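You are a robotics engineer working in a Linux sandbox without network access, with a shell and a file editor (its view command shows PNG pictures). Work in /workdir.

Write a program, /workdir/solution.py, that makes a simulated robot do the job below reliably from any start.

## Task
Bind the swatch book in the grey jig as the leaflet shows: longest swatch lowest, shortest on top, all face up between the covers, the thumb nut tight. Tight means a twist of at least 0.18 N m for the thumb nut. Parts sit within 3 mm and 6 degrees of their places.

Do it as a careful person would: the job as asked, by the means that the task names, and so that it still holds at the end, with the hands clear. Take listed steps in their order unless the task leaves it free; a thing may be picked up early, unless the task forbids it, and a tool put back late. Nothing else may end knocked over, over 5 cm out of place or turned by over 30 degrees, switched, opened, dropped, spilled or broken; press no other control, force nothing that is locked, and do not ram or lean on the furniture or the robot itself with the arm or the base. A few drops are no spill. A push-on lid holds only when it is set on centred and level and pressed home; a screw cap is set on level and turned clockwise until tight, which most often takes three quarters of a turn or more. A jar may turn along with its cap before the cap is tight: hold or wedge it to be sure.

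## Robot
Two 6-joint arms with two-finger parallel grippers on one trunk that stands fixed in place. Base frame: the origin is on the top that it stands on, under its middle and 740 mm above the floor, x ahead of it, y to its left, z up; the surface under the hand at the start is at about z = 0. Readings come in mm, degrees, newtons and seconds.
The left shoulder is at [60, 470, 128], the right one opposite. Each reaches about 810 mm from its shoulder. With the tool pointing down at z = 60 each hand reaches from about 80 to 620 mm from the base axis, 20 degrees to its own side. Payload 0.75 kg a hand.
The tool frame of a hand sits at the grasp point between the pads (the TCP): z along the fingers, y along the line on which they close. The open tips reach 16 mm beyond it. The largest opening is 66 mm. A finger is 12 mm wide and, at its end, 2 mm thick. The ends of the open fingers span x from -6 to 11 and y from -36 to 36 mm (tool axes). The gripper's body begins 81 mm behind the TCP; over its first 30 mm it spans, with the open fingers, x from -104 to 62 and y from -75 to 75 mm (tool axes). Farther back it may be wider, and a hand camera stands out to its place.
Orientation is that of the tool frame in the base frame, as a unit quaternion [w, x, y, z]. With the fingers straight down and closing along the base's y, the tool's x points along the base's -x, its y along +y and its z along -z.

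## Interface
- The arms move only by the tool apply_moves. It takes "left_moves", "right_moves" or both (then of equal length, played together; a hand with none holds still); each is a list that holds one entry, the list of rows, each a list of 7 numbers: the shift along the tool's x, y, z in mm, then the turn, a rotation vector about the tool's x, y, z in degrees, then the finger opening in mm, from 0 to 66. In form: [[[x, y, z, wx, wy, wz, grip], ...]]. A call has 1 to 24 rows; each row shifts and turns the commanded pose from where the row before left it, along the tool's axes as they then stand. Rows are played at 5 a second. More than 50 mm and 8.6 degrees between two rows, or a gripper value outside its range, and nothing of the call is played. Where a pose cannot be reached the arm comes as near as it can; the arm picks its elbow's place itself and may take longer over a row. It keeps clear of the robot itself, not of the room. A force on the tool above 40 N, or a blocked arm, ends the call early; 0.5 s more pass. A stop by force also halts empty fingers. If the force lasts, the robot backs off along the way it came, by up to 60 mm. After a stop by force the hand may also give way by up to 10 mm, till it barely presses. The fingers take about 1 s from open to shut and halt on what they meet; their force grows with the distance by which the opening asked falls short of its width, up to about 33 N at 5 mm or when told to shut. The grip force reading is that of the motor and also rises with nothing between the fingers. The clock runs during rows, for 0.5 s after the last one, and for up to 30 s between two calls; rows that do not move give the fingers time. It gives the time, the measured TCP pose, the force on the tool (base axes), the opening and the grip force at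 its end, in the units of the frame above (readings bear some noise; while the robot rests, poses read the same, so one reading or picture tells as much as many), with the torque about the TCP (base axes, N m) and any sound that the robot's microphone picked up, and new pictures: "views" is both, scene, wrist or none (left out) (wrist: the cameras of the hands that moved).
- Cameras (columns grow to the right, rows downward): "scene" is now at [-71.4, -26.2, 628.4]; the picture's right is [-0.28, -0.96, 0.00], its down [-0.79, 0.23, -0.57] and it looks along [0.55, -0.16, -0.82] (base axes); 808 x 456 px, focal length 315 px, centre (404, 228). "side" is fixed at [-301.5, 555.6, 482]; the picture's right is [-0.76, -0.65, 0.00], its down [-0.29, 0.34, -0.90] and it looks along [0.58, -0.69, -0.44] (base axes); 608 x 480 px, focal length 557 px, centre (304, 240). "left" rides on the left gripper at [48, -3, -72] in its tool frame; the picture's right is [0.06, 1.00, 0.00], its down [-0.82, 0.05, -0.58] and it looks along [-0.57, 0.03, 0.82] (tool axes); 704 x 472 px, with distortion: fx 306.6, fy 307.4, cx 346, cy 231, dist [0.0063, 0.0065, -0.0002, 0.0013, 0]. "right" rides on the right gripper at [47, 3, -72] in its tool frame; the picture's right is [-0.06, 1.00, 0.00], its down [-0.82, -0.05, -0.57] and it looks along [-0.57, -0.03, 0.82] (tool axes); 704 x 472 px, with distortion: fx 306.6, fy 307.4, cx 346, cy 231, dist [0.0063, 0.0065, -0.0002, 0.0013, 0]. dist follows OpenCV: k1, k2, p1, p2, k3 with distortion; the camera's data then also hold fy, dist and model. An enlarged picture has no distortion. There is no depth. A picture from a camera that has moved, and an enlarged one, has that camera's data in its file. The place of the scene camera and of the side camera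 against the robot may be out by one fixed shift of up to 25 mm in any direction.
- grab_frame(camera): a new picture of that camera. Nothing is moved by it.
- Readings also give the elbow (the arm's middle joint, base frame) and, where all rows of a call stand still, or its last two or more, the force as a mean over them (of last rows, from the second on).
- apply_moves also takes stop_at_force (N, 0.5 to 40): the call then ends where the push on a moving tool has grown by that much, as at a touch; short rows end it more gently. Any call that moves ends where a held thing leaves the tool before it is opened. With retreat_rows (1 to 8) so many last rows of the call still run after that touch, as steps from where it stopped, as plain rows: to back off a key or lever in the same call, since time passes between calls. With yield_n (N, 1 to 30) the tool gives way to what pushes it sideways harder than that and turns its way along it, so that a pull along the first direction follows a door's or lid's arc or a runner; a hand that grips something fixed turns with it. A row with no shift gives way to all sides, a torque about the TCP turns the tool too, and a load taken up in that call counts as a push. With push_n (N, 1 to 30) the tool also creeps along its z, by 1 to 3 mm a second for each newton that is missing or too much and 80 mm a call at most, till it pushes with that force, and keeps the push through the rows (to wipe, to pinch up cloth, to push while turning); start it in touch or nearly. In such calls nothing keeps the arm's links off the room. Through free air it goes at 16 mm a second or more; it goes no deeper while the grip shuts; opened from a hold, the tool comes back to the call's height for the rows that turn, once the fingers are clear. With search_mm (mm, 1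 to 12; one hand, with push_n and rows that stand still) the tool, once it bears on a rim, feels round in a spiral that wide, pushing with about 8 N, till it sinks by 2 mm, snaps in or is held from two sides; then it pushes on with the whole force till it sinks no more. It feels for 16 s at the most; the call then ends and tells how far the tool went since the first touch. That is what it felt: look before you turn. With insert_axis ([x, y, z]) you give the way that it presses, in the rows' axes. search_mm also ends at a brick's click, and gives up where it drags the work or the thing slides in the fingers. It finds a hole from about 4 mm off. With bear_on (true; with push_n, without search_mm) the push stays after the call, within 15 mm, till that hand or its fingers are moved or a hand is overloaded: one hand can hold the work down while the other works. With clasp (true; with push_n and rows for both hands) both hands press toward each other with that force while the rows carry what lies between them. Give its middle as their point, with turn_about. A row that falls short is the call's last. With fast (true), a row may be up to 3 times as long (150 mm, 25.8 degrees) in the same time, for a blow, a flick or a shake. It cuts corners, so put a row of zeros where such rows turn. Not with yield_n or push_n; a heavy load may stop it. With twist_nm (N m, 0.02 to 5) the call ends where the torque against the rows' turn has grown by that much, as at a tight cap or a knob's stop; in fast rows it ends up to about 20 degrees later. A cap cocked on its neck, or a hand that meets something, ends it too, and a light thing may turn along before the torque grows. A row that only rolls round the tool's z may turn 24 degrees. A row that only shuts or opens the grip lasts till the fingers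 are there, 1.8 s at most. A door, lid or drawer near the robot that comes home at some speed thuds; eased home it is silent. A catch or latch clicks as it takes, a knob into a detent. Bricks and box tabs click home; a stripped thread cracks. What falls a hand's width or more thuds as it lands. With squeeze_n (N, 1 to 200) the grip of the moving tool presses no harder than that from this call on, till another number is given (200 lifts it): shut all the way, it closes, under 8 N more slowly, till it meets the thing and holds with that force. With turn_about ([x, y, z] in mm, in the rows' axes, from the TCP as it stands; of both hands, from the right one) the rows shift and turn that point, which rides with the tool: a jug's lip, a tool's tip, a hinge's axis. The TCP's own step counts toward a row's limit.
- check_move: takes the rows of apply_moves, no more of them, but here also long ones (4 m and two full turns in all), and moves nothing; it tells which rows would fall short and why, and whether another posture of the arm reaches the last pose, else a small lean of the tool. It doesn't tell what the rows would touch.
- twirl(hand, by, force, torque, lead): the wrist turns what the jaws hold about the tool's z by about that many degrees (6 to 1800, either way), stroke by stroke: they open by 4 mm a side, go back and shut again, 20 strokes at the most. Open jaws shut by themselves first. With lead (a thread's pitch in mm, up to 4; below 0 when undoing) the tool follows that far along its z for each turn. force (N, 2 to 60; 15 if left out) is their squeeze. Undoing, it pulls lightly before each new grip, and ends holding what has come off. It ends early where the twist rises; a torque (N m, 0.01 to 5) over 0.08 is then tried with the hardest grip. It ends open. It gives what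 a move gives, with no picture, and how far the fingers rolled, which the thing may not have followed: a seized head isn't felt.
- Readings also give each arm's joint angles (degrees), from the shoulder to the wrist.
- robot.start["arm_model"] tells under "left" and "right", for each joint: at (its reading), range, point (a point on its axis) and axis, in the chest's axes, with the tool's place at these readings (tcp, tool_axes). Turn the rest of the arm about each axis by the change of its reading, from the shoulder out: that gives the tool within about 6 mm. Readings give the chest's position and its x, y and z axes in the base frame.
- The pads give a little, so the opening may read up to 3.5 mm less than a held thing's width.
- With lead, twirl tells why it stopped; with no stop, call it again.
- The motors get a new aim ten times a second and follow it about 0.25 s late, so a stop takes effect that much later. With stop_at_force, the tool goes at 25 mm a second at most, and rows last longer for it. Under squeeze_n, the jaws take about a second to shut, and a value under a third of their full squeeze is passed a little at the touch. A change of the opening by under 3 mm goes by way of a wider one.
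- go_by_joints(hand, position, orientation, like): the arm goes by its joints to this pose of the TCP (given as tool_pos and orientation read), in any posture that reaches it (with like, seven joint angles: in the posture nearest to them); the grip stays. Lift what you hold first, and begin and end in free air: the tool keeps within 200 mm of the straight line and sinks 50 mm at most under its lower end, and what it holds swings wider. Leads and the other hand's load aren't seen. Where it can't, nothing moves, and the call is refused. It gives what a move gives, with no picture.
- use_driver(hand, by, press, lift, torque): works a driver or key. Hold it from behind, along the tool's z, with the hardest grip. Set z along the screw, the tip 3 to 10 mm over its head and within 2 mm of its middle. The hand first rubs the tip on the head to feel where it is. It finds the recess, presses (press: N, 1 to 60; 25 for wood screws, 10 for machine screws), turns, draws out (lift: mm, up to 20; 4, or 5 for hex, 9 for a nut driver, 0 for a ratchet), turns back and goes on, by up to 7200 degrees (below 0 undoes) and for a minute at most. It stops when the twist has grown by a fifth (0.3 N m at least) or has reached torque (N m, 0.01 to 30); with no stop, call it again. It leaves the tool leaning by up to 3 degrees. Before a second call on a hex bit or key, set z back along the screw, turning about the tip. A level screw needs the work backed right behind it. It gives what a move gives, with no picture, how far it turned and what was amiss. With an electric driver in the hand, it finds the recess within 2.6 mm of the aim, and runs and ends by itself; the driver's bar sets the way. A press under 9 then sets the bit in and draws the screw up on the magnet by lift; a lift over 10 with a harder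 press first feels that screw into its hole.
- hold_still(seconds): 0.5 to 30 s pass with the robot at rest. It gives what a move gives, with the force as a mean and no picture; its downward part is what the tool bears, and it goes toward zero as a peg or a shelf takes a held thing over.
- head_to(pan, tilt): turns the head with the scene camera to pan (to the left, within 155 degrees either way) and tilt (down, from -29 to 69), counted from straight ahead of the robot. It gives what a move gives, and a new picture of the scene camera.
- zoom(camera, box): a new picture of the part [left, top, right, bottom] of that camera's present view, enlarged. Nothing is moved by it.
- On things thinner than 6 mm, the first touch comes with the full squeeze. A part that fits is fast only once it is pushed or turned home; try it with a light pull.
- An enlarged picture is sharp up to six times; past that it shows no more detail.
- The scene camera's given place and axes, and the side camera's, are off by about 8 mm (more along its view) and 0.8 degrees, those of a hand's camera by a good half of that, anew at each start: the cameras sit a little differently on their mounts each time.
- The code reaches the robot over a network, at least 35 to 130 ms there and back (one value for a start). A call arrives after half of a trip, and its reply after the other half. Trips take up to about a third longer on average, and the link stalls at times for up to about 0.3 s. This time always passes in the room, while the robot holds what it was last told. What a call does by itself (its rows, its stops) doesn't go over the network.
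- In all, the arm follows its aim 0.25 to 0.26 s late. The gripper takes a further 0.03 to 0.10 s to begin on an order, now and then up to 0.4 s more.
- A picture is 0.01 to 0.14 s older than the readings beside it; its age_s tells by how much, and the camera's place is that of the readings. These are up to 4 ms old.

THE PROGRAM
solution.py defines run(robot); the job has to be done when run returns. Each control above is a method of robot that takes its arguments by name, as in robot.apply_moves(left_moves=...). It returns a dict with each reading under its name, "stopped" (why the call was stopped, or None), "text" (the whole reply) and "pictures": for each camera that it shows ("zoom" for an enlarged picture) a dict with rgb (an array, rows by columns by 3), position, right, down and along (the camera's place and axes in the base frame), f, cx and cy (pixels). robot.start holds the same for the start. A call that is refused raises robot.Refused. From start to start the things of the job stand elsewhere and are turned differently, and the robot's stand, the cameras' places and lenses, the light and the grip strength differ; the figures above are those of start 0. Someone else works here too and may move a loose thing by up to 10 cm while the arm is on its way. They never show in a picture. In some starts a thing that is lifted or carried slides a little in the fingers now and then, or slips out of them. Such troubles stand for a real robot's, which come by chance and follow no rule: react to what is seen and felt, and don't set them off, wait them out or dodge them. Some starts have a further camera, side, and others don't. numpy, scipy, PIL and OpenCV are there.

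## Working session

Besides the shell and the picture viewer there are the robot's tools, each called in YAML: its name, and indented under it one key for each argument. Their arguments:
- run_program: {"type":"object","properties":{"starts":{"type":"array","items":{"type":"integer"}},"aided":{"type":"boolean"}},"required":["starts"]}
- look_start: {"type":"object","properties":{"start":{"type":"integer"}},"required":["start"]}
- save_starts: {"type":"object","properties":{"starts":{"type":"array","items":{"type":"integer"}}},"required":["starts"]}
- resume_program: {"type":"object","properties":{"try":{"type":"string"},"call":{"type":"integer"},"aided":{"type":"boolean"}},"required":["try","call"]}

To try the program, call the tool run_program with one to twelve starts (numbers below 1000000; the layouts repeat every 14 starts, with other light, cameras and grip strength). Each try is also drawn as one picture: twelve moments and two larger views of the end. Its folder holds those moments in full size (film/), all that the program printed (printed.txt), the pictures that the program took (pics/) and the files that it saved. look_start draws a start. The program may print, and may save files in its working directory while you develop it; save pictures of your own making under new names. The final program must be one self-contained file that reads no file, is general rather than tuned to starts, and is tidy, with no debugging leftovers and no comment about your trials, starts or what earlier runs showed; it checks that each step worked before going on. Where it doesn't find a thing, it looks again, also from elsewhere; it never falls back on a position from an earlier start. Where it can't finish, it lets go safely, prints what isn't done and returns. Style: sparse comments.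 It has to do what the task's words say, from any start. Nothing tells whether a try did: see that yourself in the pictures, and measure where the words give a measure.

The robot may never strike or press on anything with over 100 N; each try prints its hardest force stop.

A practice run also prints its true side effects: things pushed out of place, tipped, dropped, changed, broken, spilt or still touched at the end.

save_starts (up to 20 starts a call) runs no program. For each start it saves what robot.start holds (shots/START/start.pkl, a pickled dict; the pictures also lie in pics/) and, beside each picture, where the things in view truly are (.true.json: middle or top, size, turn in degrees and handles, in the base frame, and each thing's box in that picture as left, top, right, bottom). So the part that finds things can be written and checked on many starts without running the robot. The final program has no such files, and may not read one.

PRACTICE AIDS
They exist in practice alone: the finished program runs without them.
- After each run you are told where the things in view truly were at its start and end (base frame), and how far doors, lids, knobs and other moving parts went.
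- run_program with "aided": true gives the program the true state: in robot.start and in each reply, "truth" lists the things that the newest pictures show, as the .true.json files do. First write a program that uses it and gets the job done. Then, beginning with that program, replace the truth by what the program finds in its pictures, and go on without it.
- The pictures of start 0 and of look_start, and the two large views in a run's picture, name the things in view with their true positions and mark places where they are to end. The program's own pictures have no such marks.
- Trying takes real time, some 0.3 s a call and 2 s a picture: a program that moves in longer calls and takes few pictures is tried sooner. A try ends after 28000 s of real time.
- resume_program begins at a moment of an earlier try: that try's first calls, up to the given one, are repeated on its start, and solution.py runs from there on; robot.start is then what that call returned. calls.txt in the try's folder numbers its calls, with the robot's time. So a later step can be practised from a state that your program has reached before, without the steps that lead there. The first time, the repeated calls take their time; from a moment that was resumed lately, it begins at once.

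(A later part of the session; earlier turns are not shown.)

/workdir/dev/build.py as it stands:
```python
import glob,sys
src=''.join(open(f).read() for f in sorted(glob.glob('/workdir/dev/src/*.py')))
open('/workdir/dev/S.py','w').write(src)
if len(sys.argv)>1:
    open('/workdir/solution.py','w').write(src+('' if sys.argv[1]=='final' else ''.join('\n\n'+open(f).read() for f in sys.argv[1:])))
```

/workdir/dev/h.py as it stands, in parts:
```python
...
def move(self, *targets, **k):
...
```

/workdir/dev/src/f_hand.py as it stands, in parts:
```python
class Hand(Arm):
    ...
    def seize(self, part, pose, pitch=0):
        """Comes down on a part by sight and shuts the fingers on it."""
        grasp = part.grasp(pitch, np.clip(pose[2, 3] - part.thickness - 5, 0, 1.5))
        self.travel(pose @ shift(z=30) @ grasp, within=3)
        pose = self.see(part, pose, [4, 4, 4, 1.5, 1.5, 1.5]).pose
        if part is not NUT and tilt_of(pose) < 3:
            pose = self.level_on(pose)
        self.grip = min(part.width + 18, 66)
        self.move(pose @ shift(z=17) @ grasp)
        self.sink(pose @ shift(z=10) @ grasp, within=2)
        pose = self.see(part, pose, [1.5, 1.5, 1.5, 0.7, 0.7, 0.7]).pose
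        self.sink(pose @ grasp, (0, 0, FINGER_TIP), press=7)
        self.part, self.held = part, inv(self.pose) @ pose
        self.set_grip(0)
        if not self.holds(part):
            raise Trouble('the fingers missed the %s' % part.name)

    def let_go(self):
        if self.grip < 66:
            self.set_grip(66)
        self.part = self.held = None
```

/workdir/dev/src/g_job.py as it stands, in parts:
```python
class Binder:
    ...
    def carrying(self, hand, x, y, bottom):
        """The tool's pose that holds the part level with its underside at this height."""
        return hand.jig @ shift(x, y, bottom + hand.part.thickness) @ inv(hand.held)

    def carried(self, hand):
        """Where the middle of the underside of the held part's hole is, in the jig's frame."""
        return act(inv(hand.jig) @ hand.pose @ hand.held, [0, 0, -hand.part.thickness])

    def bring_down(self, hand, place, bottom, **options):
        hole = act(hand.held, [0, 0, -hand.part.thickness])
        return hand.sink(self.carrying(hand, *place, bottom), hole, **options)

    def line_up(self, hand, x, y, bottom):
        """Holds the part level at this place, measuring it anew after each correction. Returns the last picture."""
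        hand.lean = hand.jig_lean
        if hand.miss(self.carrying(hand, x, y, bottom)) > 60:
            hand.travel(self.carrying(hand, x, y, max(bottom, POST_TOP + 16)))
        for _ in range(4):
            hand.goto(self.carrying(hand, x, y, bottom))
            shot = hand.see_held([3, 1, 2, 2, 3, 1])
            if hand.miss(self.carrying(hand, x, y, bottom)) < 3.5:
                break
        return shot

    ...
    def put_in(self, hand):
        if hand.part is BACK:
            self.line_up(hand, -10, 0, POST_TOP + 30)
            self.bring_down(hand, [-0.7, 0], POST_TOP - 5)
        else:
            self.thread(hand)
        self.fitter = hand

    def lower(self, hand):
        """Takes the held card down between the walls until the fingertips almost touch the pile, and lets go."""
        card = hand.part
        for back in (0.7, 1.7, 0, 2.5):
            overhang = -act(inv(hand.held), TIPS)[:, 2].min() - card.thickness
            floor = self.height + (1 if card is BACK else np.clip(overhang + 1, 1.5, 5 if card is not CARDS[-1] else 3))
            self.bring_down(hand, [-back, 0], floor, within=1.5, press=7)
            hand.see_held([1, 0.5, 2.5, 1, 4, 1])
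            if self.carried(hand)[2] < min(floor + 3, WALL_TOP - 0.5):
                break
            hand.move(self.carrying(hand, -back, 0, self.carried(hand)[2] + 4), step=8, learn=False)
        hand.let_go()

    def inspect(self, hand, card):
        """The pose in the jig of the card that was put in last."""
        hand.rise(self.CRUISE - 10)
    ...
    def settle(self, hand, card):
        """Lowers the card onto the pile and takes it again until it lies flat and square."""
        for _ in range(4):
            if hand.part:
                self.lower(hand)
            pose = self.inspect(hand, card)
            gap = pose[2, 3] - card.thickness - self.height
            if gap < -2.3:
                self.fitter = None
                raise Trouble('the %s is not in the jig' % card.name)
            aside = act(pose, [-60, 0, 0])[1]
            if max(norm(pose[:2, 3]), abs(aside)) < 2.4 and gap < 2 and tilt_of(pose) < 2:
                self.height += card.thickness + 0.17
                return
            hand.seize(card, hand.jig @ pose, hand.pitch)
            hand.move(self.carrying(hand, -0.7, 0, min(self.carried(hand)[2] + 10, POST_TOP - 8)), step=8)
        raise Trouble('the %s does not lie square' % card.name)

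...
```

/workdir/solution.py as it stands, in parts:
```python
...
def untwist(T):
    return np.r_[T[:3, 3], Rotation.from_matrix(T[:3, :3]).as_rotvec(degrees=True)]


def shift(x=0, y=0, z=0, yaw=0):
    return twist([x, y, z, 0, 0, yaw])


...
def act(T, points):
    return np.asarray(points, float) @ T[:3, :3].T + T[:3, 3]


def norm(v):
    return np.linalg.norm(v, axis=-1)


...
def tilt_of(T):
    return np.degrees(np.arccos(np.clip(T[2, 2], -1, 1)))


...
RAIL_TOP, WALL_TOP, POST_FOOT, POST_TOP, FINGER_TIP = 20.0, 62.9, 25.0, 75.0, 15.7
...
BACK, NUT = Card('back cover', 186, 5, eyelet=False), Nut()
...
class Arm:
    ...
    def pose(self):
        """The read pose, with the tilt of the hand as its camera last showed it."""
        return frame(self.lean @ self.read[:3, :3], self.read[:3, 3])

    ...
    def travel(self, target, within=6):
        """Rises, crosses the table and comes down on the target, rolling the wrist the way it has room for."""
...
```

View /workdir/pics/m.png

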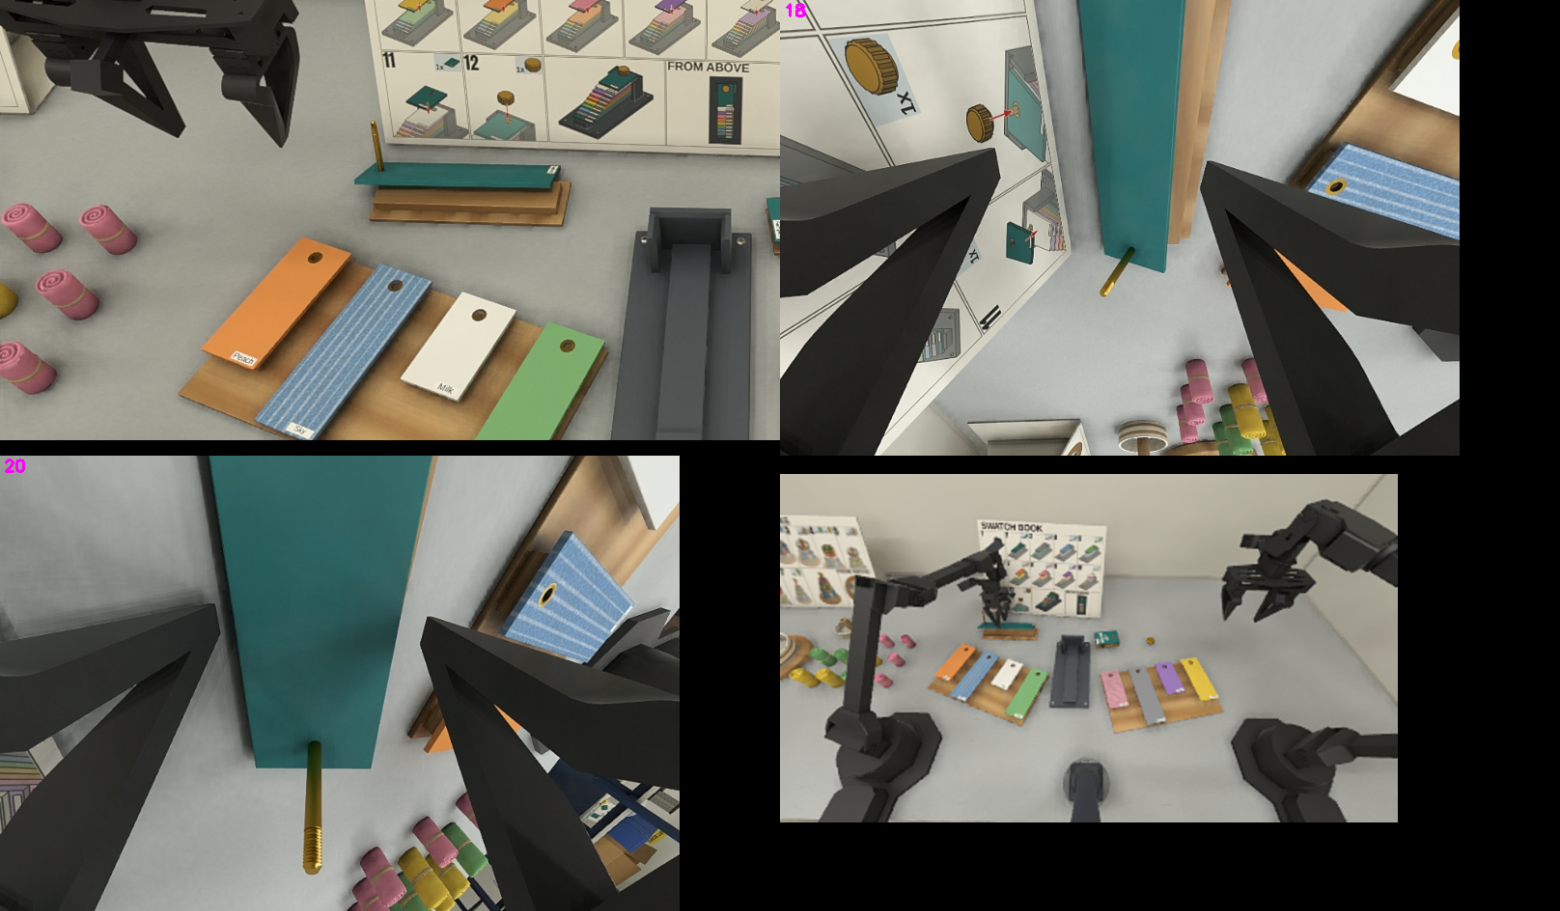

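```bash
cd /workdir/dev; python3 - <<'E'
import re
p='src/g_job.py'; s=open(p).read()
s=s.replace("""            self.line_up(hand, -10, 0, POST_TOP + 30)
            self.bring_down(hand, [-0.7, 0], POST_TOP - 5)
""","""            self.line_up(hand, -0.7, 0, POST_TOP + 20)
            self.bring_down(hand, [-0.7, 0], POST_TOP - 5)
""")
s=s.replace("""            hand.move(self.carrying(hand, -back, 0, self.carried(hand)[2] + 4), step=8, learn=False)
        hand.let_go()
""","""            hand.move(self.carrying(hand, -back, 0, self.carried(hand)[2] + 4), step=8, learn=False)
        if card is BACK:  # its tail only drops behind the rail's end stop once its head touches the wall
            hand.move(shift(*(3.5 - self.carried(hand)[0]) * hand.jig[:3, 0]) @ hand.pose, step=8, learn=False)
        hand.let_go()
""")
s=s.replace("""        for _ in range(4):
            if hand.part:
                self.lower(hand)
""","""        for tries in range(4):
            if hand.part:
                self.lower(hand)
""")
s=s.replace("""            aside = act(pose, [-60, 0, 0])[1]
            if max(norm(pose[:2, 3]), abs(aside)) < 2.4 and gap < 2 and tilt_of(pose) < 2:
""","""            aside, rides = act(pose, [-60, 0, 0])[1], card is BACK and untwist(pose)[4] > 0.3 + 0.3 * tries
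            if max(norm(pose[:2, 3]), abs(aside)) < 2.4 and gap < 2 and tilt_of(pose) < 2 and not rides:
""")
open(p,'w').write(s)
p='src/f_hand.py'; s=open(p).read()
s=s.replace("self.travel(pose @ shift(z=30) @ grasp, within=3)","self.travel(shift(z=30) @ pose @ grasp, within=3)")
s=s.replace("self.move(pose @ shift(z=17) @ grasp)","self.move(shift(z=7) @ pose @ shift(z=10) @ grasp)")
open(p,'w').write(s)
E
python3 build.py h.py; python3 -c "import ast;ast.parse(open('/workdir/solution.py').read())"
```

```text
(no output)
```

run_program:
  starts: [0,1,2,7,9,10]
  aided: true

```text
start 0: the program ran to its end; ended at 1437 s after 1063 calls; force stops 0; side effects: none; picture: runs/028_start0/film.png
truly, at the start (base frame, mm): back cover middle [427.0, 163.0, 43.0], turned 20.0 degrees; grey swatch middle [246.0, -333.0, 18.0], turned -70.0 degrees; blue swatch middle [192.0, 181.0, 18.0], turned -65.0 degrees; green swatch middle [270.0, 30.0, 18.0], turned -65.0 degrees; yellow swatch middle [320.0, -488.0, 18.0], turned -70.0 degrees; orange swatch middle [172.0, 266.0, 18.0], turned -65.0 degrees; pink swatch middle [246.0, -243.0, 18.0], turned -70.0 degrees; purple swatch middle [308.0, -401.0, 18.0], turned -70.0 degrees; white swatch middle [261.0, 120.0, 18.0], turned -65.0 degrees; front cover middle [468.0, -219.0, 19.0], turned -153.0 degrees; thumb nut middle [431.0, -394.0, 8.0], turned -93.0 degrees; card rest middle [427.0, 163.0, 8.0], turned 20.0 degrees; card rest middle [210.0, 143.0, 8.0], turned -65.0 degrees; leaflet middle [631.0, -7.0, 133.0], turned -90.0 degrees; card rest middle [260.0, -373.0, 8.0], turned -70.0 degrees; card rest middle [468.0, -219.0, 8.0], turned -153.0 degrees
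truly, at the end (base frame, mm): back cover middle [297.0, -99.0, 47.0], turned -90.0 degrees; grey swatch middle [302.0, -99.0, 27.0], turned -91.0 degrees; blue swatch middle [308.0, -99.0, 31.0], turned -91.0 degrees; green swatch middle [314.0, -99.0, 35.0], turned -91.0 degrees; yellow swatch middle [320.0, -99.0, 40.0], turned -91.0 degrees; orange swatch middle [326.0, -99.0, 44.0], turned -91.0 degrees; pink swatch middle [332.0, -99.0, 48.0], turned -91.0 degrees; purple swatch middle [338.0, -99.0, 52.0], turned -90.0 degrees; white swatch middle [345.0, -100.0, 56.0], turned -89.0 degrees; front cover middle [351.0, -100.0, 61.0], turned -89.0 degrees; thumb nut middle [374.0, -100.0, 71.0], turned -53.0 degrees; card rest middle [260.0, -374.0, 8.0], turned -70.0 degrees; rolled sock middle [322.0, 435.0, 22.0], turned -23.0 degrees; rolled sock middle [250.0, 435.0, 22.0], turned -90.0 degrees; rolled sock middle [394.0, 435.0, 22.0], turned 44.0 degrees; rolled face cloth middle [322.0, 510.0, 29.0], turned 178.0 degrees
The swatch book is bound.

start 1: the program ran to its end; ended at 1287 s after 925 calls; force stops 0; side effects: none; picture: runs/028_start1/film.png
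truly, at the start (base frame, mm): back cover middle [456.0, 215.0, 43.0], turned -25.0 degrees; grey swatch middle [255.0, -198.0, 18.0], turned -108.0 degrees; blue swatch middle [237.0, 327.0, 18.0], turned -101.0 degrees; green swatch middle [211.0, 158.0, 18.0], turned -101.0 degrees; yellow swatch middle [219.0, -365.0, 18.0], turned -108.0 degrees; orange swatch middle [270.0, 407.0, 18.0], turned -101.0 degrees; pink swatch middle [310.0, -126.0, 18.0], turned -108.0 degrees; purple swatch middle [262.0, -290.0, 18.0], turned -108.0 degrees; white swatch middle [257.0, 236.0, 18.0], turned -101.0 degrees; front cover middle [435.0, -200.0, 19.0], turned 167.0 degrees; thumb nut middle [501.0, -196.0, 8.0], turned -80.0 degrees; card rest middle [229.0, 285.0, 8.0], turned -101.0 degrees; card rest middle [456.0, 215.0, 8.0], turned -25.0 degrees; card rest middle [241.0, -238.0, 8.0], turned -108.0 degrees; card rest middle [435.0, -200.0, 8.0], turned 167.0 degrees; leaflet middle [644.0, -35.0, 133.0], turned -90.0 degrees
truly, at the end (base frame, mm): back cover middle [298.0, 2.0, 47.0], turned -92.0 degrees; grey swatch middle [303.0, 2.0, 27.0], turned -92.0 degrees; blue swatch middle [308.0, 2.0, 31.0], turned -92.0 degrees; green swatch middle [315.0, 2.0, 35.0], turned -92.0 degrees; yellow swatch middle [320.0, 2.0, 40.0], turned -92.0 degrees; orange swatch middle [327.0, 2.0, 44.0], turned -92.0 degrees; pink swatch middle [333.0, 2.0, 48.0], turned -91.0 degrees; purple swatch middle [339.0, 1.0, 52.0], turned -91.0 degrees; white swatch middle [345.0, 1.0, 56.0], turned -91.0 degrees; front cover middle [351.0, 1.0, 61.0], turned -91.0 degrees; thumb nut middle [375.0, 0.0, 71.0], turned -81.0 degrees; card rest middle [229.0, 285.0, 8.0],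 turned -101.0 degrees; card rest middle [241.0, -238.0, 8.0], turned -108.0 degrees; card rest middle [434.0, -200.0, 8.0], turned 167.0 degrees; rolled sock middle [322.0, 535.0, 22.0], turned -23.0 degrees; rolled sock middle [250.0, 535.0, 22.0], turned -90.0 degrees
Trying again: the book does not lie square in the jig
Trying again: the book does not lie square in the jig
Not done: the book does not lie square in the jig. Still to be fitted: nothing.

start 2: the program ran to its end; ended at 159 s after 97 calls; force stops 0; side effects: none; picture: runs/028_start2/film.png
truly, at the start (base frame, mm): back cover middle [488.0, 282.0, 38.0], turned 1.0 degrees; grey swatch middle [227.0, -164.0, 18.0], turned -78.0 degrees; blue swatch middle [277.0, 330.0, 18.0], turned -110.0 degrees; green swatch middle [224.0, 169.0, 18.0], turned -110.0 degrees; yellow swatch middle [279.0, -327.0, 18.0], turned -78.0 degrees; orange swatch middle [323.0, 404.0, 18.0], turned -110.0 degrees; pink swatch middle [240.0, -75.0, 18.0], turned -78.0 degrees; purple swatch middle [280.0, -240.0, 18.0], turned -78.0 degrees; white swatch middle [282.0, 238.0, 18.0], turned -110.0 degrees; front cover middle [428.0, -61.0, 19.0], turned -171.0 degrees; thumb nut middle [426.0, -209.0, 8.0], turned -13.0 degrees; card rest middle [262.0, 291.0, 8.0], turned -110.0 degrees; card rest middle [454.0, 269.0, 8.0], turned -1.0 degrees; card rest middle [428.0, -61.0, 8.0], turned -171.0 degrees; card rest middle [236.0, -206.0, 8.0], turned -78.0 degrees; leaflet middle [620.0, 162.0, 133.0], turned -91.0 degrees
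truly, at the end (base frame, mm): back cover middle [296.0, 32.0, 50.0], turned -82.0 degrees; grey swatch middle [227.0, -164.0, 18.0], turned -78.0 degrees; blue swatch middle [277.0, 330.0, 18.0], turned -110.0 degrees; green swatch middle [224.0, 169.0, 18.0], turned -110.0 degrees; yellow swatch middle [279.0, -327.0, 18.0], turned -78.0 degrees; orange swatch middle [323.0, 404.0, 18.0], turned -110.0 degrees; pink swatch middle [240.0, -75.0, 18.0], turned -78.0 degrees; purple swatch middle [280.0, -240.0, 18.0], turned -78.0 degrees; white swatch middle [282.0, 238.0, 18.0], turned -110.0 degrees; front cover middle [428.0, -61.0, 19.0], turned -171.0 degrees; thumb nut middle [426.0, -209.0, 8.0], turned -13.0 degrees; card rest middle [262.0, 291.0, 8.0], turned -110.0 degrees; card rest middle [236.0, -206.0, 8.0], turned -78.0 degrees; card rest middle [453.0, 270.0, 8.0], turned -1.0 degrees; rolled sock middle [322.0, 585.0, 22.0], turned -23.0 degrees; rolled sock middle [250.0, 585.0, 22.0], turned -90.0 degrees
Trying again: the back cover is not where it was
Trying again: the back cover is not where it was
Trying again: the back cover is not where it was
Trying again: the back cover is not where it was
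Trying again: the back cover is not where it was
Trying again: the back cover is not where it was
Trying again: the back cover is not where it was
Trying again: the back cover is not where it was
Trying again: the back cover is not where it was
Trying again: the back cover is not where it was
Not done: the back cover could not be fitted. Still to be fitted: back cover, 176 mm swatch, 164 mm swatch, 152 mm swatch, 140 mm swatch, 128 mm swatch, 116 mm swatch, 104 mm swatch, 92 mm swatch, front cover, thumb nut.

start 7: the program ran to its end; ended at 2814 s after 2242 calls; force stops 0; side effects: none; picture: runs/028_start7/film.png
truly, at the start (base frame, mm): back cover middle [357.0, 229.0, 43.0], turned -2.0 degrees; grey swatch middle [244.0, -258.0, 18.0], turned -87.0 degrees; blue swatch middle [211.0, 238.0, 18.0], turned -87.0 degrees; green swatch middle [227.0, 68.0, 18.0], turned -87.0 degrees; yellow swatch middle [272.0, -426.0, 18.0], turned -87.0 degrees; orange swatch middle [224.0, 324.0, 18.0], turned -87.0 degrees; pink swatch middle [268.0, -171.0, 18.0], turned -87.0 degrees; purple swatch middle [284.0, -340.0, 18.0], turned -87.0 degrees; white swatch middle [252.0, 155.0, 18.0], turned -87.0 degrees; front cover middle [397.0, -188.0, 19.0], turned 168.0 degrees; thumb nut middle [392.0, -350.0, 8.0], turned -85.0 degrees; card rest middle [397.0, -188.0, 8.0], turned 168.0 degrees; card rest middle [246.0, -300.0, 8.0], turned -87.0 degrees; leaflet middle [567.0, 27.0, 133.0], turned -95.0 degrees; card rest middle [357.0, 229.0, 8.0], turned -2.0 degrees; card rest middle [213.0, 195.0, 8.0], turned -87.0 degrees
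truly, at the end (base frame, mm): back cover middle [248.0, -51.0, 49.0], turned -89.0 degrees; grey swatch middle [253.0, -51.0, 29.0], turned -89.0 degrees; blue swatch middle [259.0, -51.0, 33.0], turned -89.0 degrees; green swatch middle [265.0, -51.0, 38.0], turned -89.0 degrees; yellow swatch middle [271.0, -51.0, 42.0], turned -89.0 degrees; orange swatch middle [276.0, -51.0, 46.0], turned -89.0 degrees; pink swatch middle [283.0, -50.0, 50.0], turned -89.0 degrees; purple swatch middle [288.0, -50.0, 55.0], turned -89.0 degrees; white swatch middle [294.0, -50.0, 59.0], turned -89.0 degrees; front cover middle [312.0, -69.0, 64.0], turned -33.0 degrees; thumb nut middle [325.0, -49.0, 74.0], turned -121.0 degrees; card rest middle [396.0, -189.0, 8.0], turned 168.0 degrees; leaflet middle [567.0, 27.0, 133.0], turned -95.0 degrees; card rest middle [357.0, 229.0, 8.0], turned -2.0 degrees; rolled sock middle [272.0, 485.0, 22.0], turned -23.0 degrees; rolled sock middle [344.0, 485.0, 22.0], turned 44.0 degrees
Trying again: the thumb nut does not get tight
Trying again: the thumb nut does not get tight
Trying again: the thumb nut does not get tight
Trying again: the thumb nut does not get tight
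Trying again: the thumb nut does not get tight
Trying again: the thumb nut does not get tight
Trying again: the thumb nut does not get tight
Trying again: the thumb nut does not get tight
Trying again: the thumb nut does not get tight
Trying again: the thumb nut does not get tight
Not done: the thumb nut could not be fitted. Still to be fitted: thumb nut.

start 9: the program ran to its end; ended at 765 s after 527 calls; force stops 0; side effects: none; picture: runs/028_start9/film.png
truly, at the start (base frame, mm): back cover middle [466.0, 265.0, 43.0], turned 3.0 degrees; grey swatch middle [228.0, -143.0, 18.0], turned -109.0 degrees; blue swatch middle [320.0, 344.0, 18.0], turned -91.0 degrees; green swatch middle [323.0, 174.0, 18.0], turned -91.0 degrees; yellow swatch middle [189.0, -310.0, 18.0], turned -109.0 degrees; orange swatch middle [339.0, 429.0, 18.0], turned -91.0 degrees; pink swatch middle [284.0, -73.0, 18.0], turned -109.0 degrees; purple swatch middle [234.0, -235.0, 18.0], turned -109.0 degrees; white swatch middle [355.0, 259.0, 18.0], turned -91.0 degrees; front cover middle [450.0, -6.0, 19.0], turned -168.0 degrees; thumb nut middle [497.0, -225.0, 8.0], turned -66.0 degrees; card rest middle [319.0, 302.0, 8.0], turned -91.0 degrees; card rest middle [466.0, 265.0, 8.0], turned 3.0 degrees; card rest middle [450.0, -6.0, 8.0], turned -168.0 degrees; card rest middle [214.0, -183.0, 8.0], turned -109.0 degrees; leaflet middle [654.0, 35.0, 133.0], turned -93.0 degrees
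truly, at the end (base frame, mm): back cover middle [297.0, 50.0, 47.0], turned -91.0 degrees; grey swatch middle [301.0, 53.0, 27.0], turned -93.0 degrees; blue swatch middle [308.0, 51.0, 31.0], turned -91.0 degrees; green swatch middle [314.0, 49.0, 35.0], turned -89.0 degrees; yellow swatch middle [319.0, 50.0, 39.0], turned -90.0 degrees; orange swatch middle [326.0, 49.0, 44.0], turned -89.0 degrees; pink swatch middle [332.0, 50.0, 48.0], turned -90.0 degrees; purple swatch middle [337.0, 50.0, 52.0], turned -90.0 degrees; white swatch middle [344.0, 49.0, 56.0], turned -89.0 degrees; front cover middle [450.0, -6.0, 19.0], turned -168.0 degrees; thumb nut middle [497.0, -225.0, 8.0], turned -66.0 degrees; card rest middle [319.0, 302.0, 8.0], turned -91.0 degrees; card rest middle [214.0, -183.0, 8.0], turned -109.0 degrees; card rest middle [465.0, 265.0, 8.0], turned 3.0 degrees; rolled sock middle [322.0, 585.0, 22.0], turned -23.0 degrees; rolled sock middle [250.0, 585.0, 22.0], turned -90.0 degrees
Trying again: the left hand cannot reach there
Trying again: the front cover is not where it was
Trying again: the left hand cannot reach there
Trying again: the left hand cannot reach there
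Trying again: the front cover is not where it was
Trying again: the left hand cannot reach there
Trying again: the left hand cannot reach there
Trying again: the left hand cannot reach there
Trying again: the left hand cannot reach there
Trying again: the left hand cannot reach there
Not done: the front cover could not be fitted. Still to be fitted: front cover, thumb nut.

start 10: the program ran to its end; ended at 144 s after 67 calls; force stops 0; side effects: none; picture: runs/028_start10/film.png
truly, at the start (base frame, mm): back cover middle [458.0, 149.0, 43.0], turned 2.0 degrees; grey swatch middle [254.0, -276.0, 18.0], turned -78.0 degrees; blue swatch middle [209.0, 259.0, 18.0], turned -72.0 degrees; green swatch middle [268.0, 99.0, 18.0], turned -72.0 degrees; yellow swatch middle [306.0, -439.0, 18.0], turned -78.0 degrees; orange swatch middle [199.0, 345.0, 18.0], turned -72.0 degrees; pink swatch middle [266.0, -187.0, 18.0], turned -78.0 degrees; purple swatch middle [306.0, -352.0, 18.0], turned -78.0 degrees; white swatch middle [270.0, 189.0, 18.0], turned -72.0 degrees; front cover middle [488.0, -241.0, 19.0], turned -162.0 degrees; thumb nut middle [432.0, -360.0, 8.0], turned -32.0 degrees; card rest middle [263.0, -318.0, 8.0], turned -78.0 degrees; card rest middle [488.0, -241.0, 8.0], turned -162.0 degrees; card rest middle [458.0, 149.0, 8.0], turned 2.0 degrees; leaflet middle [632.0, 58.0, 133.0], turned -98.0 degrees; card rest middle [222.0, 218.0, 8.0], turned -72.0 degrees
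truly, at the end (base frame, mm): back cover middle [297.0, -50.0, 47.0], turned 90.0 degrees; grey swatch middle [254.0, -276.0, 18.0], turned -78.0 degrees; blue swatch middle [209.0, 259.0, 18.0], turned -72.0 degrees; green swatch middle [268.0, 99.0, 18.0], turned -72.0 degrees; yellow swatch middle [306.0, -439.0, 18.0], turned -78.0 degrees; orange swatch middle [199.0, 345.0, 18.0], turned -72.0 degrees; pink swatch middle [266.0, -187.0, 18.0], turned -78.0 degrees; purple swatch middle [306.0, -352.0, 18.0], turned -78.0 degrees; white swatch middle [270.0, 189.0, 18.0], turned -72.0 degrees; front cover middle [488.0, -241.0, 19.0], turned -162.0 degrees; thumb nut middle [432.0, -360.0, 8.0], turned -32.0 degrees; card rest middle [263.0, -318.0, 8.0], turned -78.0 degrees; rolled sock middle [322.0, 485.0, 22.0], turned -23.0 degrees; card rest middle [222.0, 218.0, 8.0], turned -72.0 degrees; rolled sock middle [250.0, 485.0, 22.0], turned -90.0 degrees; rolled sock middle [394.0, 485.0, 22.0], turned 44.0 degrees
Trying again: the left hand met something: stopped in row 6 (left hand): the held thing left the tool; the commanded pose is now the measured one
Trying again: the back cover is not where it was
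Not done: the back cover is not where it was. Still to be fitted: back cover, 176 mm swatch, 164 mm swatch, 152 mm swatch, 140 mm swatch, 128 mm swatch, 116 mm swatch, 104 mm swatch, 92 mm swatch, front cover, thumb nut.
```

```bash
cd /workdir/runs; grep -h END 028_*/log.txt; awk '/^square_up/{c++} c>=1' 028_start0/log.txt | grep -v "fit_jig" | cut -c1-260 | head -120
```

```text
END real 1735 calls 1063
END real 1535 calls 925
END real 182 calls 67
END real 202 calls 97
END real 3632 calls 2242
END real 860 calls 527
square_up [] call 924 t 1175
see_book ['right'] call 924 t 1175
  #264 square_up/see_book book_shape [372.5 -90.7   2.2   0.    0.    0.2] d [-0.8 -0.7  1.   0.   0.  -2. ] sup [0.55, 0.6]
   BOOK [-0.8 -0.7  1.   0.   0.  -2. ]
pinch ['right'] call 927 t 1178
    sink square_up/pinch True -1.6,1.6,54.1 1.3,1.0,46.7 0.1,0.3,36.5 0.8,1.1,28.5 0.1,-0.2,18.9 -0.0,-1.0,9.8 -0.0,-0.3,4.5 0.2,-0.1,1.6 -0.8,-0.1,-0.3 rot [-0.2  0.4 -0.1] F [-0.2, 1.9, 0.9] elbow 96
    sink square_up/pinch True -0.8,2.7,0.7 -0.5,0.9,0.5 0.0,-1.2,-0.4 0.4,-0.7,-0.6 rot [-1.  0.  0.] F [0.1, -1.0, 1.6] elbow 97
pinch ['right'] call 943 t 1198
    sink square_up/pinch True -1.4,3.4,30.7 0.7,0.4,22.6 0.3,0.6,13.7 0.4,0.4,7.4 0.9,0.0,3.2 0.5,-0.8,0.4 rot [-0.2 -0.1  0. ] F [1.0, 1.8, 1.8] elbow 88
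    sink square_up/pinch True 0.5,-0.8,0.4 0.4,-0.9,0.2 -0.6,-1.5,-1.8 -1.1,-1.2,-2.9 rot [-0.5  0.4 -0.1] F [-3.4, -2.6, 0.0] elbow 88
see_book ['right'] call 956 t 1212
  #269 square_up/see_book book_shape [373.3 -89.4   1.4  -0.    0.    2.7] d [ 0.2  0.6  0.4 -0.   0.   0.5] sup [0.89, 0.6]
   BOOK [ 0.2  0.6  0.4 -0.   0.   0.5]
add ['thumb nut'] call 958 t 1214
way_for ['thumb nut'] call 958 t 1214
   way right (True,)
  #270 add/fetch thumb nut [ 432.6 -392.8   17.5    0.    -0.   -60.5] d [-0.2  0.   0.5 -0.  -0.   0.1] sup [0.86, 0.99]
seize ['right', 'thumb nut'] call 960 t 1222
  #271 fetch/seize thumb nut [ 430.8 -393.3   16.6    0.     0.   -80.5] d [-0.  -0.   0.1  0.  -0.   0.1] sup [0.86, 0.98]
    sink fetch/seize True -0.9,0.2,7.4 -0.1,0.3,3.6 0.3,0.1,1.2 0.3,0.3,0.1 rot [ 0.4 -0.1 -0.1] F [0.8, 0.2, 2.4] elbow 111
  #272 fetch/seize thumb nut [ 430.6 -392.7   16.7    0.    -0.   -60.5] d [-0.1  0.   0.2  0.  -0.  -0.1] sup [0.91, 0.92]
    sink fetch/seize True 0.1,0.3,10.4 -0.5,-0.4,5.0 -0.4,-0.2,3.2 -0.1,0.2,0.1 rot [ 0.4 -0.4  0. ] F [1.0, -0.4, 2.0] elbow 112
hover ['right'] call 972 t 1239
  #273 line_up/see_held thumb nut [328.5 -89.8  93.    0.2  -0.3  11.6] d [-0.2  0.   0.3  0.  -0.   0.2] sup [0.97, 0.93]
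  #276 hover/see_post tip_shape [373.7 -94.5  75.7  -0.   -0.    2.2] d [-0.6 -0.7  0.  -0.   0.  -0. ] sup [0.79]
  #277 hover/see_held thumb nut [374.1 -94.4 107.    0.1   0.2  11.8] d [-0.   0.   0.1  0.  -0.  -0. ] sup [1.0, 0.93]
    sink thread/hover True 0.3,0.1,12.3 0.5,0.8,7.7 -0.2,-0.5,3.7 0.2,0.1,2.0 -0.1,-0.5,-0.9 rot [ 0.2  0.2 -0. ] F [0.5, 1.5, 2.1] elbow 75
  STOPPED apply_moves stopped in row 6 (right hand): it sank and bears again, or is held from two sides; the commanded pose is now the measured one
  #278 thread/see_held thumb nut [372.4 -93.7  86.4  -0.9  -0.1  11. ] d [-0.  -0.  -0.  -0.   0.   0.3] sup [0.97, 0.84]
screw ['right'] call 986 t 1267
take_hold ['right'] call 987 t 1271
  #279 screw/take_hold thumb nut [ 373.3  -95.1   85.5   -0.     0.  -158.8] d [-0.  -0.   0.1 -0.   0.  -0. ] sup [0.95, 0.98]
    sink screw/take_hold True -0.1,2.3,1.1 1.3,0.6,1.1 0.1,0.1,-0.2 rot [-0.6  0.3  0.2] F [2.8, 3.0, 0.5] elbow 75
   NUT [-1.2 -1.1 84.9] in tool [ 1.  -0.   4.9] w 25.1 ff 32.9
take_hold ['right'] call 994 t 1286
  #280 screw/take_hold thumb nut [ 373.2  -95.6   84.7    0.     0.  -147.6] d [ 0.1 -0.  -0.2  0.   0.   0.3] sup [0.95, 0.95]
    sink screw/take_hold True -0.2,-0.7,0.1 rot [-1.   0.5  0.3] F [-0.3, 1.0, 0.4] elbow 76
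   NUT [-1.3 -1.5 84. ] in tool [ 1.2 -1.   5.1] w 24.8 ff 33.0
take_hold ['right'] call 999 t 1300
  #281 screw/take_hold thumb nut [ 373.4  -95.5   83.7    0.    -0.  -155.3] d [ 0.1  0.  -0.2  0.   0.   0.1] sup [0.97, 0.92]
    sink screw/take_hold True 0.2,0.5,0.6 rot [-0.8  0.4  0.3] F [1.9, 2.0, -0.1] elbow 76
   NUT [-1.1 -1.5 83.1] in tool [ 2.3 -0.9  5.6] w 24.4 ff 33.1
take_hold ['right'] call 1004 t 1316
  #282 screw/take_hold thumb nut [ 373.5  -95.3   83.6   -0.    -0.  -164.3] d [-0.  -0.   0.1 -0.  -0.  -0.1] sup [0.97, 0.91]
    sink screw/take_hold True -1.5,-0.8,0.4 1.0,0.2,0.1 rot [-0.6  0.2  0.5] F [-0.3, 0.4, -0.3] elbow 76
   NUT [-1.  -1.3 83. ] in tool [-0.5 -0.5  5.2] w 24.4 ff 32.8
take_hold ['right'] call 1010 t 1330
  #283 screw/take_hold thumb nut [ 373.2  -95.5   82.8   -0.    -0.  -153.9] d [ 0.1  0.  -0.1 -0.  -0.  -0.3] sup [0.97, 0.91]
    sink screw/take_hold True 1.9,0.4,1.8 1.0,-0.6,0.7 rot [-0.9  0.3  0.1] F [-1.6, -1.7, 0.3] elbow 76
   NUT [-1.3 -1.5 82.2] in tool [ 0.8 -0.2  5. ] w 24.6 ff 32.7
take_hold ['right'] call 1016 t 1345
  #284 screw/take_hold thumb nut [ 371.7  -95.3   81.9    0.     0.  -161.6] d [-0.1 -0.   0.1 -0.  -0.  -0.4] sup [0.96, 0.95]
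    sink screw/take_hold True -0.3,-1.0,-0.8 rot [-1.3  1.   0.2] F [-2.6, -2.9, -0.5] elbow 76
   NUT [-2.8 -1.2 81.2] in tool [ 1.  -1.1  4.3] w 24.8 ff 32.9
take_hold ['right'] call 1021 t 1360
  #285 screw/take_hold thumb nut [ 370.8  -94.8   80.8    0.    -0.  -151.5] d [-0.  -0.  -0.  -0.  -0.  -0.1] sup [0.94, 0.93]
    sink screw/take_hold True -0.0,-0.6,-0.6 rot [-1.2  1.   0.3] F [-2.7, -2.0, -0.2] elbow 76
   NUT [-3.7 -0.7 80.2] in tool [ 0.5 -1.4  4.4] w 24.8 ff 32.8
  STOPPED apply_moves stopped in row 18 (right hand): the torque grew by the amount asked; the commanded pose is now the measured one
take_hold ['right'] call 1026 t 1372
  #286 screw/take_hold thumb nut [370.8 -95.3  80.4   0.    0.  174.3] d [-0.  -0.   0.1 -0.  -0.   0.2] sup [0.99, 0.89]
    sink screw/take_hold True 0.9,0.6,-0.8 rot [-0.9  0.9  0.3] F [0.5, 0.4, 0.3] elbow 76
   NUT [-3.7 -1.2 79.7] in tool [-0.3  0.   4.1] w 24.5 ff 32.7
  STOPPED apply_moves stopped in row 8 (right hand): the torque grew by the amount asked; the commanded pose is now the measured one
take_hold ['right'] call 1031 t 1382
  #287 screw/take_hold thumb nut [370.1 -95.3  80.4  -0.   -0.  177.3] d [-0.   0.   0.1 -0.  -0.   0.2] sup [0.95, 0.88]
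    sink screw/take_hold True 1.5,-0.7,-0.7 0.2,-0.5,-1.0 rot [-0.9  1.1  0.3] F [0.1, 0.4, 0.3] elbow 76
   NUT [-4.4 -1.2 79.7] in tool [ 0.9 -0.6  4.2] w 24.7 ff 33.4
  STOPPED apply_moves stopped in row 9 (right hand): the torque grew by the amount asked; the commanded pose is now the measured one
square_up [] call 1039 t 1394
see_book ['right'] call 1039 t 1394
  #290 square_up/see_book book_shape [368.5 -91.5   2.2   0.    0.   -3.3] d [-4.6 -1.2  1.   0.   0.  -5.5] sup [0.59, 0.56]
   BOOK [-4.6 -1.2  1.   0.   0.  -5.5]
pinch ['right'] call 1042 t 1403
    sink square_up/pinch True -0.8,0.5,53.4 2.1,1.5,45.9 -0.7,-0.6,36.1 -0.4,-0.3,27.9 0.4,0.4,19.3 0.5,0.9,10.0 0.1,-0.1,4.7 -0.3,-0.6,1.6 -0.4,-0.8,1.4 -0.4,-1.4,-2.6 rot [-0.5  0.4 -0.2] F [-1.0, -1.9, 0.6] elbow 96
    sink square_up/pinch True -0.3,7.0,-1.6 -0.6,2.1,-1.5 -0.5,1.2,-1.5 0.8,0.2,-1.5 rot [-2.2  0.1 -0.3] F [-1.7, -1.0, 0.9] elbow 96
    mv square_up/pinch miss [-1.   1.  -0.9] F [0.9, 3.9, -1.0] w 53.0 
see_book ['right'] call 1060 t 1427
  #295 square_up/see_book book_shape [373.4 -90.7   1.9   0.    0.    0.9] d [-0.  -0.7  0.7  0.   0.  -1.3] sup [0.66, 0.6]
   BOOK [-0.  -0.7  0.7  0.   0.  -1.3]
PRINT The swatch book is bound.
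END real 1735 calls 1063
```

```bash
cd /workdir/runs; awk '/^screw/{c++} c>=1' 028_start1/log.txt | grep -E "NUT|STOP|BOOK|pinch" | grep -v "^pinch" | cut -c1-200 | head -40; echo; awk '/^square_up/{c++} c>=1' 028_start7/log.txt | grep -E "NUT|STOP|BOOK|thread|hover" | cut -c1-220 | head -50
```

```text
   NUT [ 1.5 -0.4 85.2] in tool [1.4 0.4 4.6] w 24.8 ff 30.1
   NUT [ 2.  -0.4 84.5] in tool [ 1.6 -0.4  5.2] w 24.7 ff 30.1
   NUT [ 1.8 -0.1 83.8] in tool [1.8 0.7 4.3] w 24.4 ff 30.0
   NUT [ 1.2  0.1 82.7] in tool [0.3 0.8 1.6] w 24.0 ff 29.7
   NUT [ 2.  -0.7 81.9] in tool [0.9 0.7 4.8] w 24.6 ff 30.2
   NUT [ 2.  -0.3 81.1] in tool [0.7 0.3 2.4] w 24.9 ff 29.8
   NUT [ 2.3 -0.8 80.3] in tool [1.5 1.1 3.6] w 24.5 ff 30.1
  STOPPED apply_moves stopped in row 19 (right hand): the torque grew by the amount asked; the commanded pose is now the measured one
   NUT [ 1.9 -0.5 79.5] in tool [0.6 0.2 4. ] w 25.1 ff 30.1
  STOPPED apply_moves stopped in row 19 (right hand): the torque grew by the amount asked; the commanded pose is now the measured one
   NUT [ 1.  -0.8 79.9] in tool [1.4 0.3 4. ] w 24.3 ff 30.1
  STOPPED apply_moves stopped in row 17 (right hand): the torque grew by the amount asked; the commanded pose is now the measured one
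   BOOK [ 1.3 -0.  -0.4  0.  -0.  -2.8]
    sink square_up/pinch True -0.9,-0.4,53.3 0.5,0.4,45.2 -0.2,0.1,36.0 0.3,0.9,27.3 0.7,0.1,18.0 0.1,-0.2,9.3 0.1,-0.2,5.2 0.1,-0.0,2.7 -0.0,-0.4,0.2 rot [-0.  -0.3 -0. ] F [1.1, 0.3, 2.4] elbow 67
    sink square_up/pinch True 0.0,4.4,-0.2 -0.8,1.8,-2.2 -0.0,-0.1,-3.3 rot [-1.1 -0.1 -0.2] F [0.9, 2.2, 0.5] elbow 67
   BOOK [ 2.  -0.7 -0.4  0.  -0.   0. ]
    sink square_up/pinch True 0.1,0.2,53.4 0.8,0.3,45.7 0.5,0.2,35.5 0.9,0.9,27.1 0.0,-0.6,17.9 0.1,-0.2,9.6 0.1,0.3,4.5 -0.5,-0.9,1.5 -1.4,-0.8,-0.5 0.4,-0.5,-0.7 rot [-0.  -0.2  0.2] F [-1.7, -2.2, 
    sink square_up/pinch True 0.4,-1.2,-1.1 0.9,0.7,-1.8 0.1,-0.7,-1.8 rot [ 0.2 -0.1  0.1] F [-1.8, -2.1, 1.0] elbow 69
   BOOK [ 2.1 -0.7 -0.3  0.  -0.  -0.2]
    sink square_up/pinch True -0.6,0.6,51.8 0.7,0.6,44.4 0.6,0.8,35.9 -0.1,-0.3,26.4 0.3,0.4,18.4 -0.3,-0.4,8.4 -0.1,-0.5,4.4 -0.2,-0.2,1.5 -0.3,-1.2,-0.4 rot [-0.5  0.   0.1] F [0.9, 1.2, 0.6] elbow 
    sink square_up/pinch True -0.3,-1.6,-0.7 0.2,-0.9,-1.0 0.1,-1.1,-1.9 0.5,1.0,-2.2 rot [ 0.2 -0.2 -0.1] F [0.4, -0.2, 0.9] elbow 68
   BOOK [ 2.2 -0.4 -0.4  0.  -0.  -0.9]
    sink square_up/pinch True -1.9,1.2,53.2 0.3,1.3,45.8 0.6,0.7,37.0 -0.4,0.2,28.7 0.3,0.0,19.2 -0.1,-0.9,10.0 0.3,-0.0,4.9 0.5,0.0,2.4 -0.5,-0.3,-0.1 rot [-0.4 -0.3 -0.2] F [0.9, 0.8, 1.3] elbow 68
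    sink square_up/pinch True -0.5,0.9,-0.4 -0.1,0.6,-1.0 0.2,0.1,-1.3 -0.9,-1.6,-1.9 rot [-1.  -0.2 -0.1] F [-0.9, -3.0, -0.2] elbow 68
   BOOK [ 2.5 -0.5 -0.3  0.  -0.  -0. ]
    sink square_up/pinch True -1.6,0.8,53.7 0.9,1.6,46.1 0.3,0.6,37.6 0.0,-0.3,28.7 0.1,-0.3,19.1 -0.0,-0.1,10.2 0.4,0.4,5.3 0.5,0.7,1.8 -0.2,-0.9,-0.8 rot [-0.3 -0.2  0.1] F [1.1, 1.4, 1.7] elbow 68
    sink square_up/pinch True -0.2,-1.4,-1.1 -0.2,-1.5,-1.3 0.1,-0.0,-2.8 rot [ 0.1 -0.3 -0.3] F [1.5, 2.1, 0.0] elbow 69
   BOOK [ 2.5 -0.4 -0.3  0.  -0.  -0.3]
    sink square_up/pinch True -1.3,1.3,54.1 -0.0,0.8,45.6 -0.0,0.1,36.8 0.2,-0.3,28.0 -0.6,-0.2,18.5 0.4,-0.8,9.6 -0.8,-0.5,4.5 1.9,-0.4,2.0 0.1,-1.0,-1.8 rot [-0.4 -0.4 -0. ] F [1.4, 1.2, 1.1] elbow 
    sink square_up/pinch True 0.1,-0.9,-2.1 -0.9,-0.5,-2.4 -0.8,-0.5,-2.7 0.9,-0.3,-3.0 rot [-0.2 -0.6  0. ] F [-0.1, 0.8, 0.7] elbow 68
   BOOK [ 2.5 -0.4 -0.3  0.  -0.  -0.3]
    sink square_up/pinch True -1.1,1.2,53.7 0.6,1.0,46.3 0.7,-0.3,37.6 -0.3,0.6,27.0 -0.2,-0.7,19.2 -0.4,-1.2,9.6 0.2,-0.1,5.3 -0.0,0.2,2.2 0.4,0.1,0.3 rot [-0.  -0.2 -0.2] F [0.1, -0.2, 1.2] elbow 68
    sink square_up/pinch True 0.4,0.3,-0.0 -0.6,-0.7,-1.7 -0.3,-0.4,-1.9 rot [-0.3  0.  -0.2] F [-1.4, -2.5, 1.1] elbow 68
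   BOOK [ 2.1  0.1 -0.4 -0.  -0.  -1.1]
    sink square_up/pinch True -0.8,0.1,53.2 0.3,0.4,45.7 0.1,0.2,36.7 0.3,0.1,27.2 0.2,0.6,18.0 -0.3,0.2,9.9 0.8,-0.6,5.5 -0.1,-0.1,1.3 0.0,-0.1,1.0 rot [0.1 0.  0. ] F [-0.3, 0.0, 1.9] elbow 67
    sink square_up/pinch True 0.0,1.9,0.6 -0.4,-0.3,-2.0 -0.0,-2.0,-2.7 -0.2,-1.2,-3.0 rot [-0.6  0.1  0. ] F [-0.8, -3.6, 0.0] elbow 68
   BOOK [ 2.5 -0.3 -0.5  0.  -0.  -0.1]
    sink square_up/pinch True -0.9,-1.0,53.2 0.3,0.3,46.4 0.3,0.3,37.1 0.3,-0.5,26.4 -0.1,1.0,18.5 0.5,0.9,9.8 -1.0,-2.8,1.6 -0.4,-0.9,0.7 rot [-0.  -0.1 -0. ] F [-1.2, -1.5, 0.7] elbow 68
    sink square_up/pinch True -0.4,-1.1,0.2 -0.0,0.8,-0.2 0.1,0.8,-0.4 -0.2,-1.4,-0.5 rot [ 0.  -0.1  0. ] F [-0.8, -2.9, 0.4] elbow 69
   BOOK [ 2.5 -0.6 -0.4  0.  -0.   0.4]

   BOOK [-1.  -0.5  1.5  0.   0.  -0. ]
   BOOK [ 0.8  2.2  0.7 -0.   0.   2.1]
   BOOK [ 0.4  0.4  0.7 -0.   0.   0.5]
hover ['right'] call 528 t 716
  #155 hover/see_post tip_shape [320.7 -55.   75.9  -0.    0.    0. ] d [-5.9 -2.7 -0.  -0.   0.  -0. ] sup [0.72]
  #156 hover/see_held thumb nut [325.6 -53.7 109.5  -0.3   0.   -4.4] d [-0.1  0.   0.2  0.   0.  -0.4] sup [0.97, 0.88]
    sink thread/hover True -1.2,-1.2,14.6 1.3,0.4,9.5 1.6,0.5,4.6 0.5,0.1,1.5 -0.7,1.5,0.3 -0.5,-0.2,-0.7 rot [-0.2  0.3 -0.1] F [1.0, 1.5, 1.5] elbow 70
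  #157 thread/see_held thumb nut [326.2 -52.5  86.   -0.1   0.5  -0.1] d [-0.1  0.   0.2  0.  -0.  -0.1] sup [0.98, 0.93]
   NUT [-2.9 -0.3 85.2] in tool [ 2.6 -1.8  6.1] w 24.8 ff 33.2
   NUT [-2.7  1.  84.1] in tool [ 0.4 -0.4  5.3] w 24.9 ff 32.8
   NUT [-2.1  1.6 83.4] in tool [ 1.4 -1.1  5.3] w 24.9 ff 33.2
   NUT [-1.7  0.7 82.9] in tool [ 1.  -0.2  5.2] w 24.9 ff 33.1
   NUT [-6.1  1.9 82.3] in tool [-0.  -2.8  5. ] w 24.7 ff 32.5
   NUT [-6.   1.5 82.5] in tool [ 0.8 -2.3  4.8] w 24.5 ff 32.9
   NUT [-7.7  2.4 82.6] in tool [ 1.  -1.1  5.4] w 24.4 ff 33.6
  STOPPED apply_moves stopped in row 19 (right hand): the torque grew by the amount asked; the commanded pose is now the measured one
   NUT [-8.9  3.3 82.5] in tool [ 0.4 -1.3  4.9] w 24.7 ff 32.9
  STOPPED apply_moves stopped in row 3 (right hand): the torque grew by the amount asked; the commanded pose is now the measured one
   NUT [-8.   2.2 82.7] in tool [ 0.4 -0.4  4.4] w 24.7 ff 32.7
  STOPPED apply_moves stopped in row 3 (right hand): the torque grew by the amount asked; the commanded pose is now the measured one
   NUT [-8.6  3.1 82.4] in tool [-0.8 -1.2  4.9] w 24.3 ff 32.8
  STOPPED apply_moves stopped in row 3 (right hand): the torque grew by the amount asked; the commanded pose is now the measured one
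   NUT [-8.7  2.2 82.5] in tool [ 1.4 -0.9  5.1] w 24.3 ff 33.0
  STOPPED apply_moves stopped in row 3 (right hand): the torque grew by the amount asked; the commanded pose is now the measured one
   NUT [-7.8  2.7 82.6] in tool [ 0.3 -0.9  4.2] w 24.4 ff 33.0
  STOPPED apply_moves stopped in row 3 (right hand): the torque grew by the amount asked; the commanded pose is now the measured one
   NUT [-6.9  2.2 82.4] in tool [ 1.1 -0.4  4.8] w 24.5 ff 33.0
  STOPPED apply_moves stopped in row 3 (right hand): the torque grew by the amount asked; the commanded pose is now the measured one
   NUT [-5.5  2.2 82.6] in tool [-0.4 -1.   4.7] w 24.3 ff 32.8
  STOPPED apply_moves stopped in row 3 (right hand): the torque grew by the amount asked; the commanded pose is now the measured one
   NUT [-6.8  2.2 82.4] in tool [-2.  -0.9  5. ] w 24.2 ff 33.3
  STOPPED apply_moves stopped in row 3 (right hand): the torque grew by the amount asked; the commanded pose is now the measured one
   NUT [-7.7  2.3 82.4] in tool [ 0.3 -0.6  4.9] w 24.5 ff 32.9
  STOPPED apply_moves stopped in row 3 (right hand): the torque grew by the amount asked; the commanded pose is now the measured one
   NUT [-6.9  2.6 82.6] in tool [ 0.2 -1.7  4.6] w 24.6 ff 32.9
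  STOPPED apply_moves stopped in row 3 (right hand): the torque grew by the amount asked; the commanded pose is now the measured one
   NUT [-5.8  2.1 82.6] in tool [ 0.6 -0.7  4.6] w 24.4 ff 33.1
  STOPPED apply_moves stopped in row 3 (right hand): the torque grew by the amount asked; the commanded pose is now the measured one
   NUT [-4.2  1.9 82.5] in tool [ 0.7 -0.3  4.7] w 24.4 ff 33.0
  STOPPED apply_moves stopped in row 3 (right hand): the torque grew by the amount asked; the commanded pose is now the measured one
   NUT [-3.7  1.5 82.2] in tool [ 0.2 -1.4  4.9] w 24.4 ff 33.3
  STOPPED apply_moves stopped in row 3 (right hand): the torque grew by the amount asked; the commanded pose is now the measured one
   NUT [-2.8  2.  82.1] in tool [0.7 0.1 5.2] w 24.5 ff 33.0
  STOPPED apply_moves stopped in row 3 (right hand): the torque grew by the amount asked; the commanded pose is now the measured one
   NUT [-3.   2.4 82.1] in tool [ 1.1 -0.7  5. ] w 24.4 ff 32.6
  STOPPED apply_moves stopped in row 3 (right hand): the torque grew by the amount asked; the commanded pose is now the measured one
   NUT [-3.   2.1 82. ] in tool [ 0.1 -0.   5.6] w 24.4 ff 33.0
  STOPPED apply_moves stopped in row 2 (right hand): the torque grew by the amount asked; the commanded pose is now the measured one
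   NUT [-2.5  2.4 81.9] in tool [ 0.  -0.3  5.7] w 24.4 ff 32.9
  STOPPED apply_moves stopped in row 3 (right hand): the torque grew by the amount asked; the commanded pose is now the measured one
```

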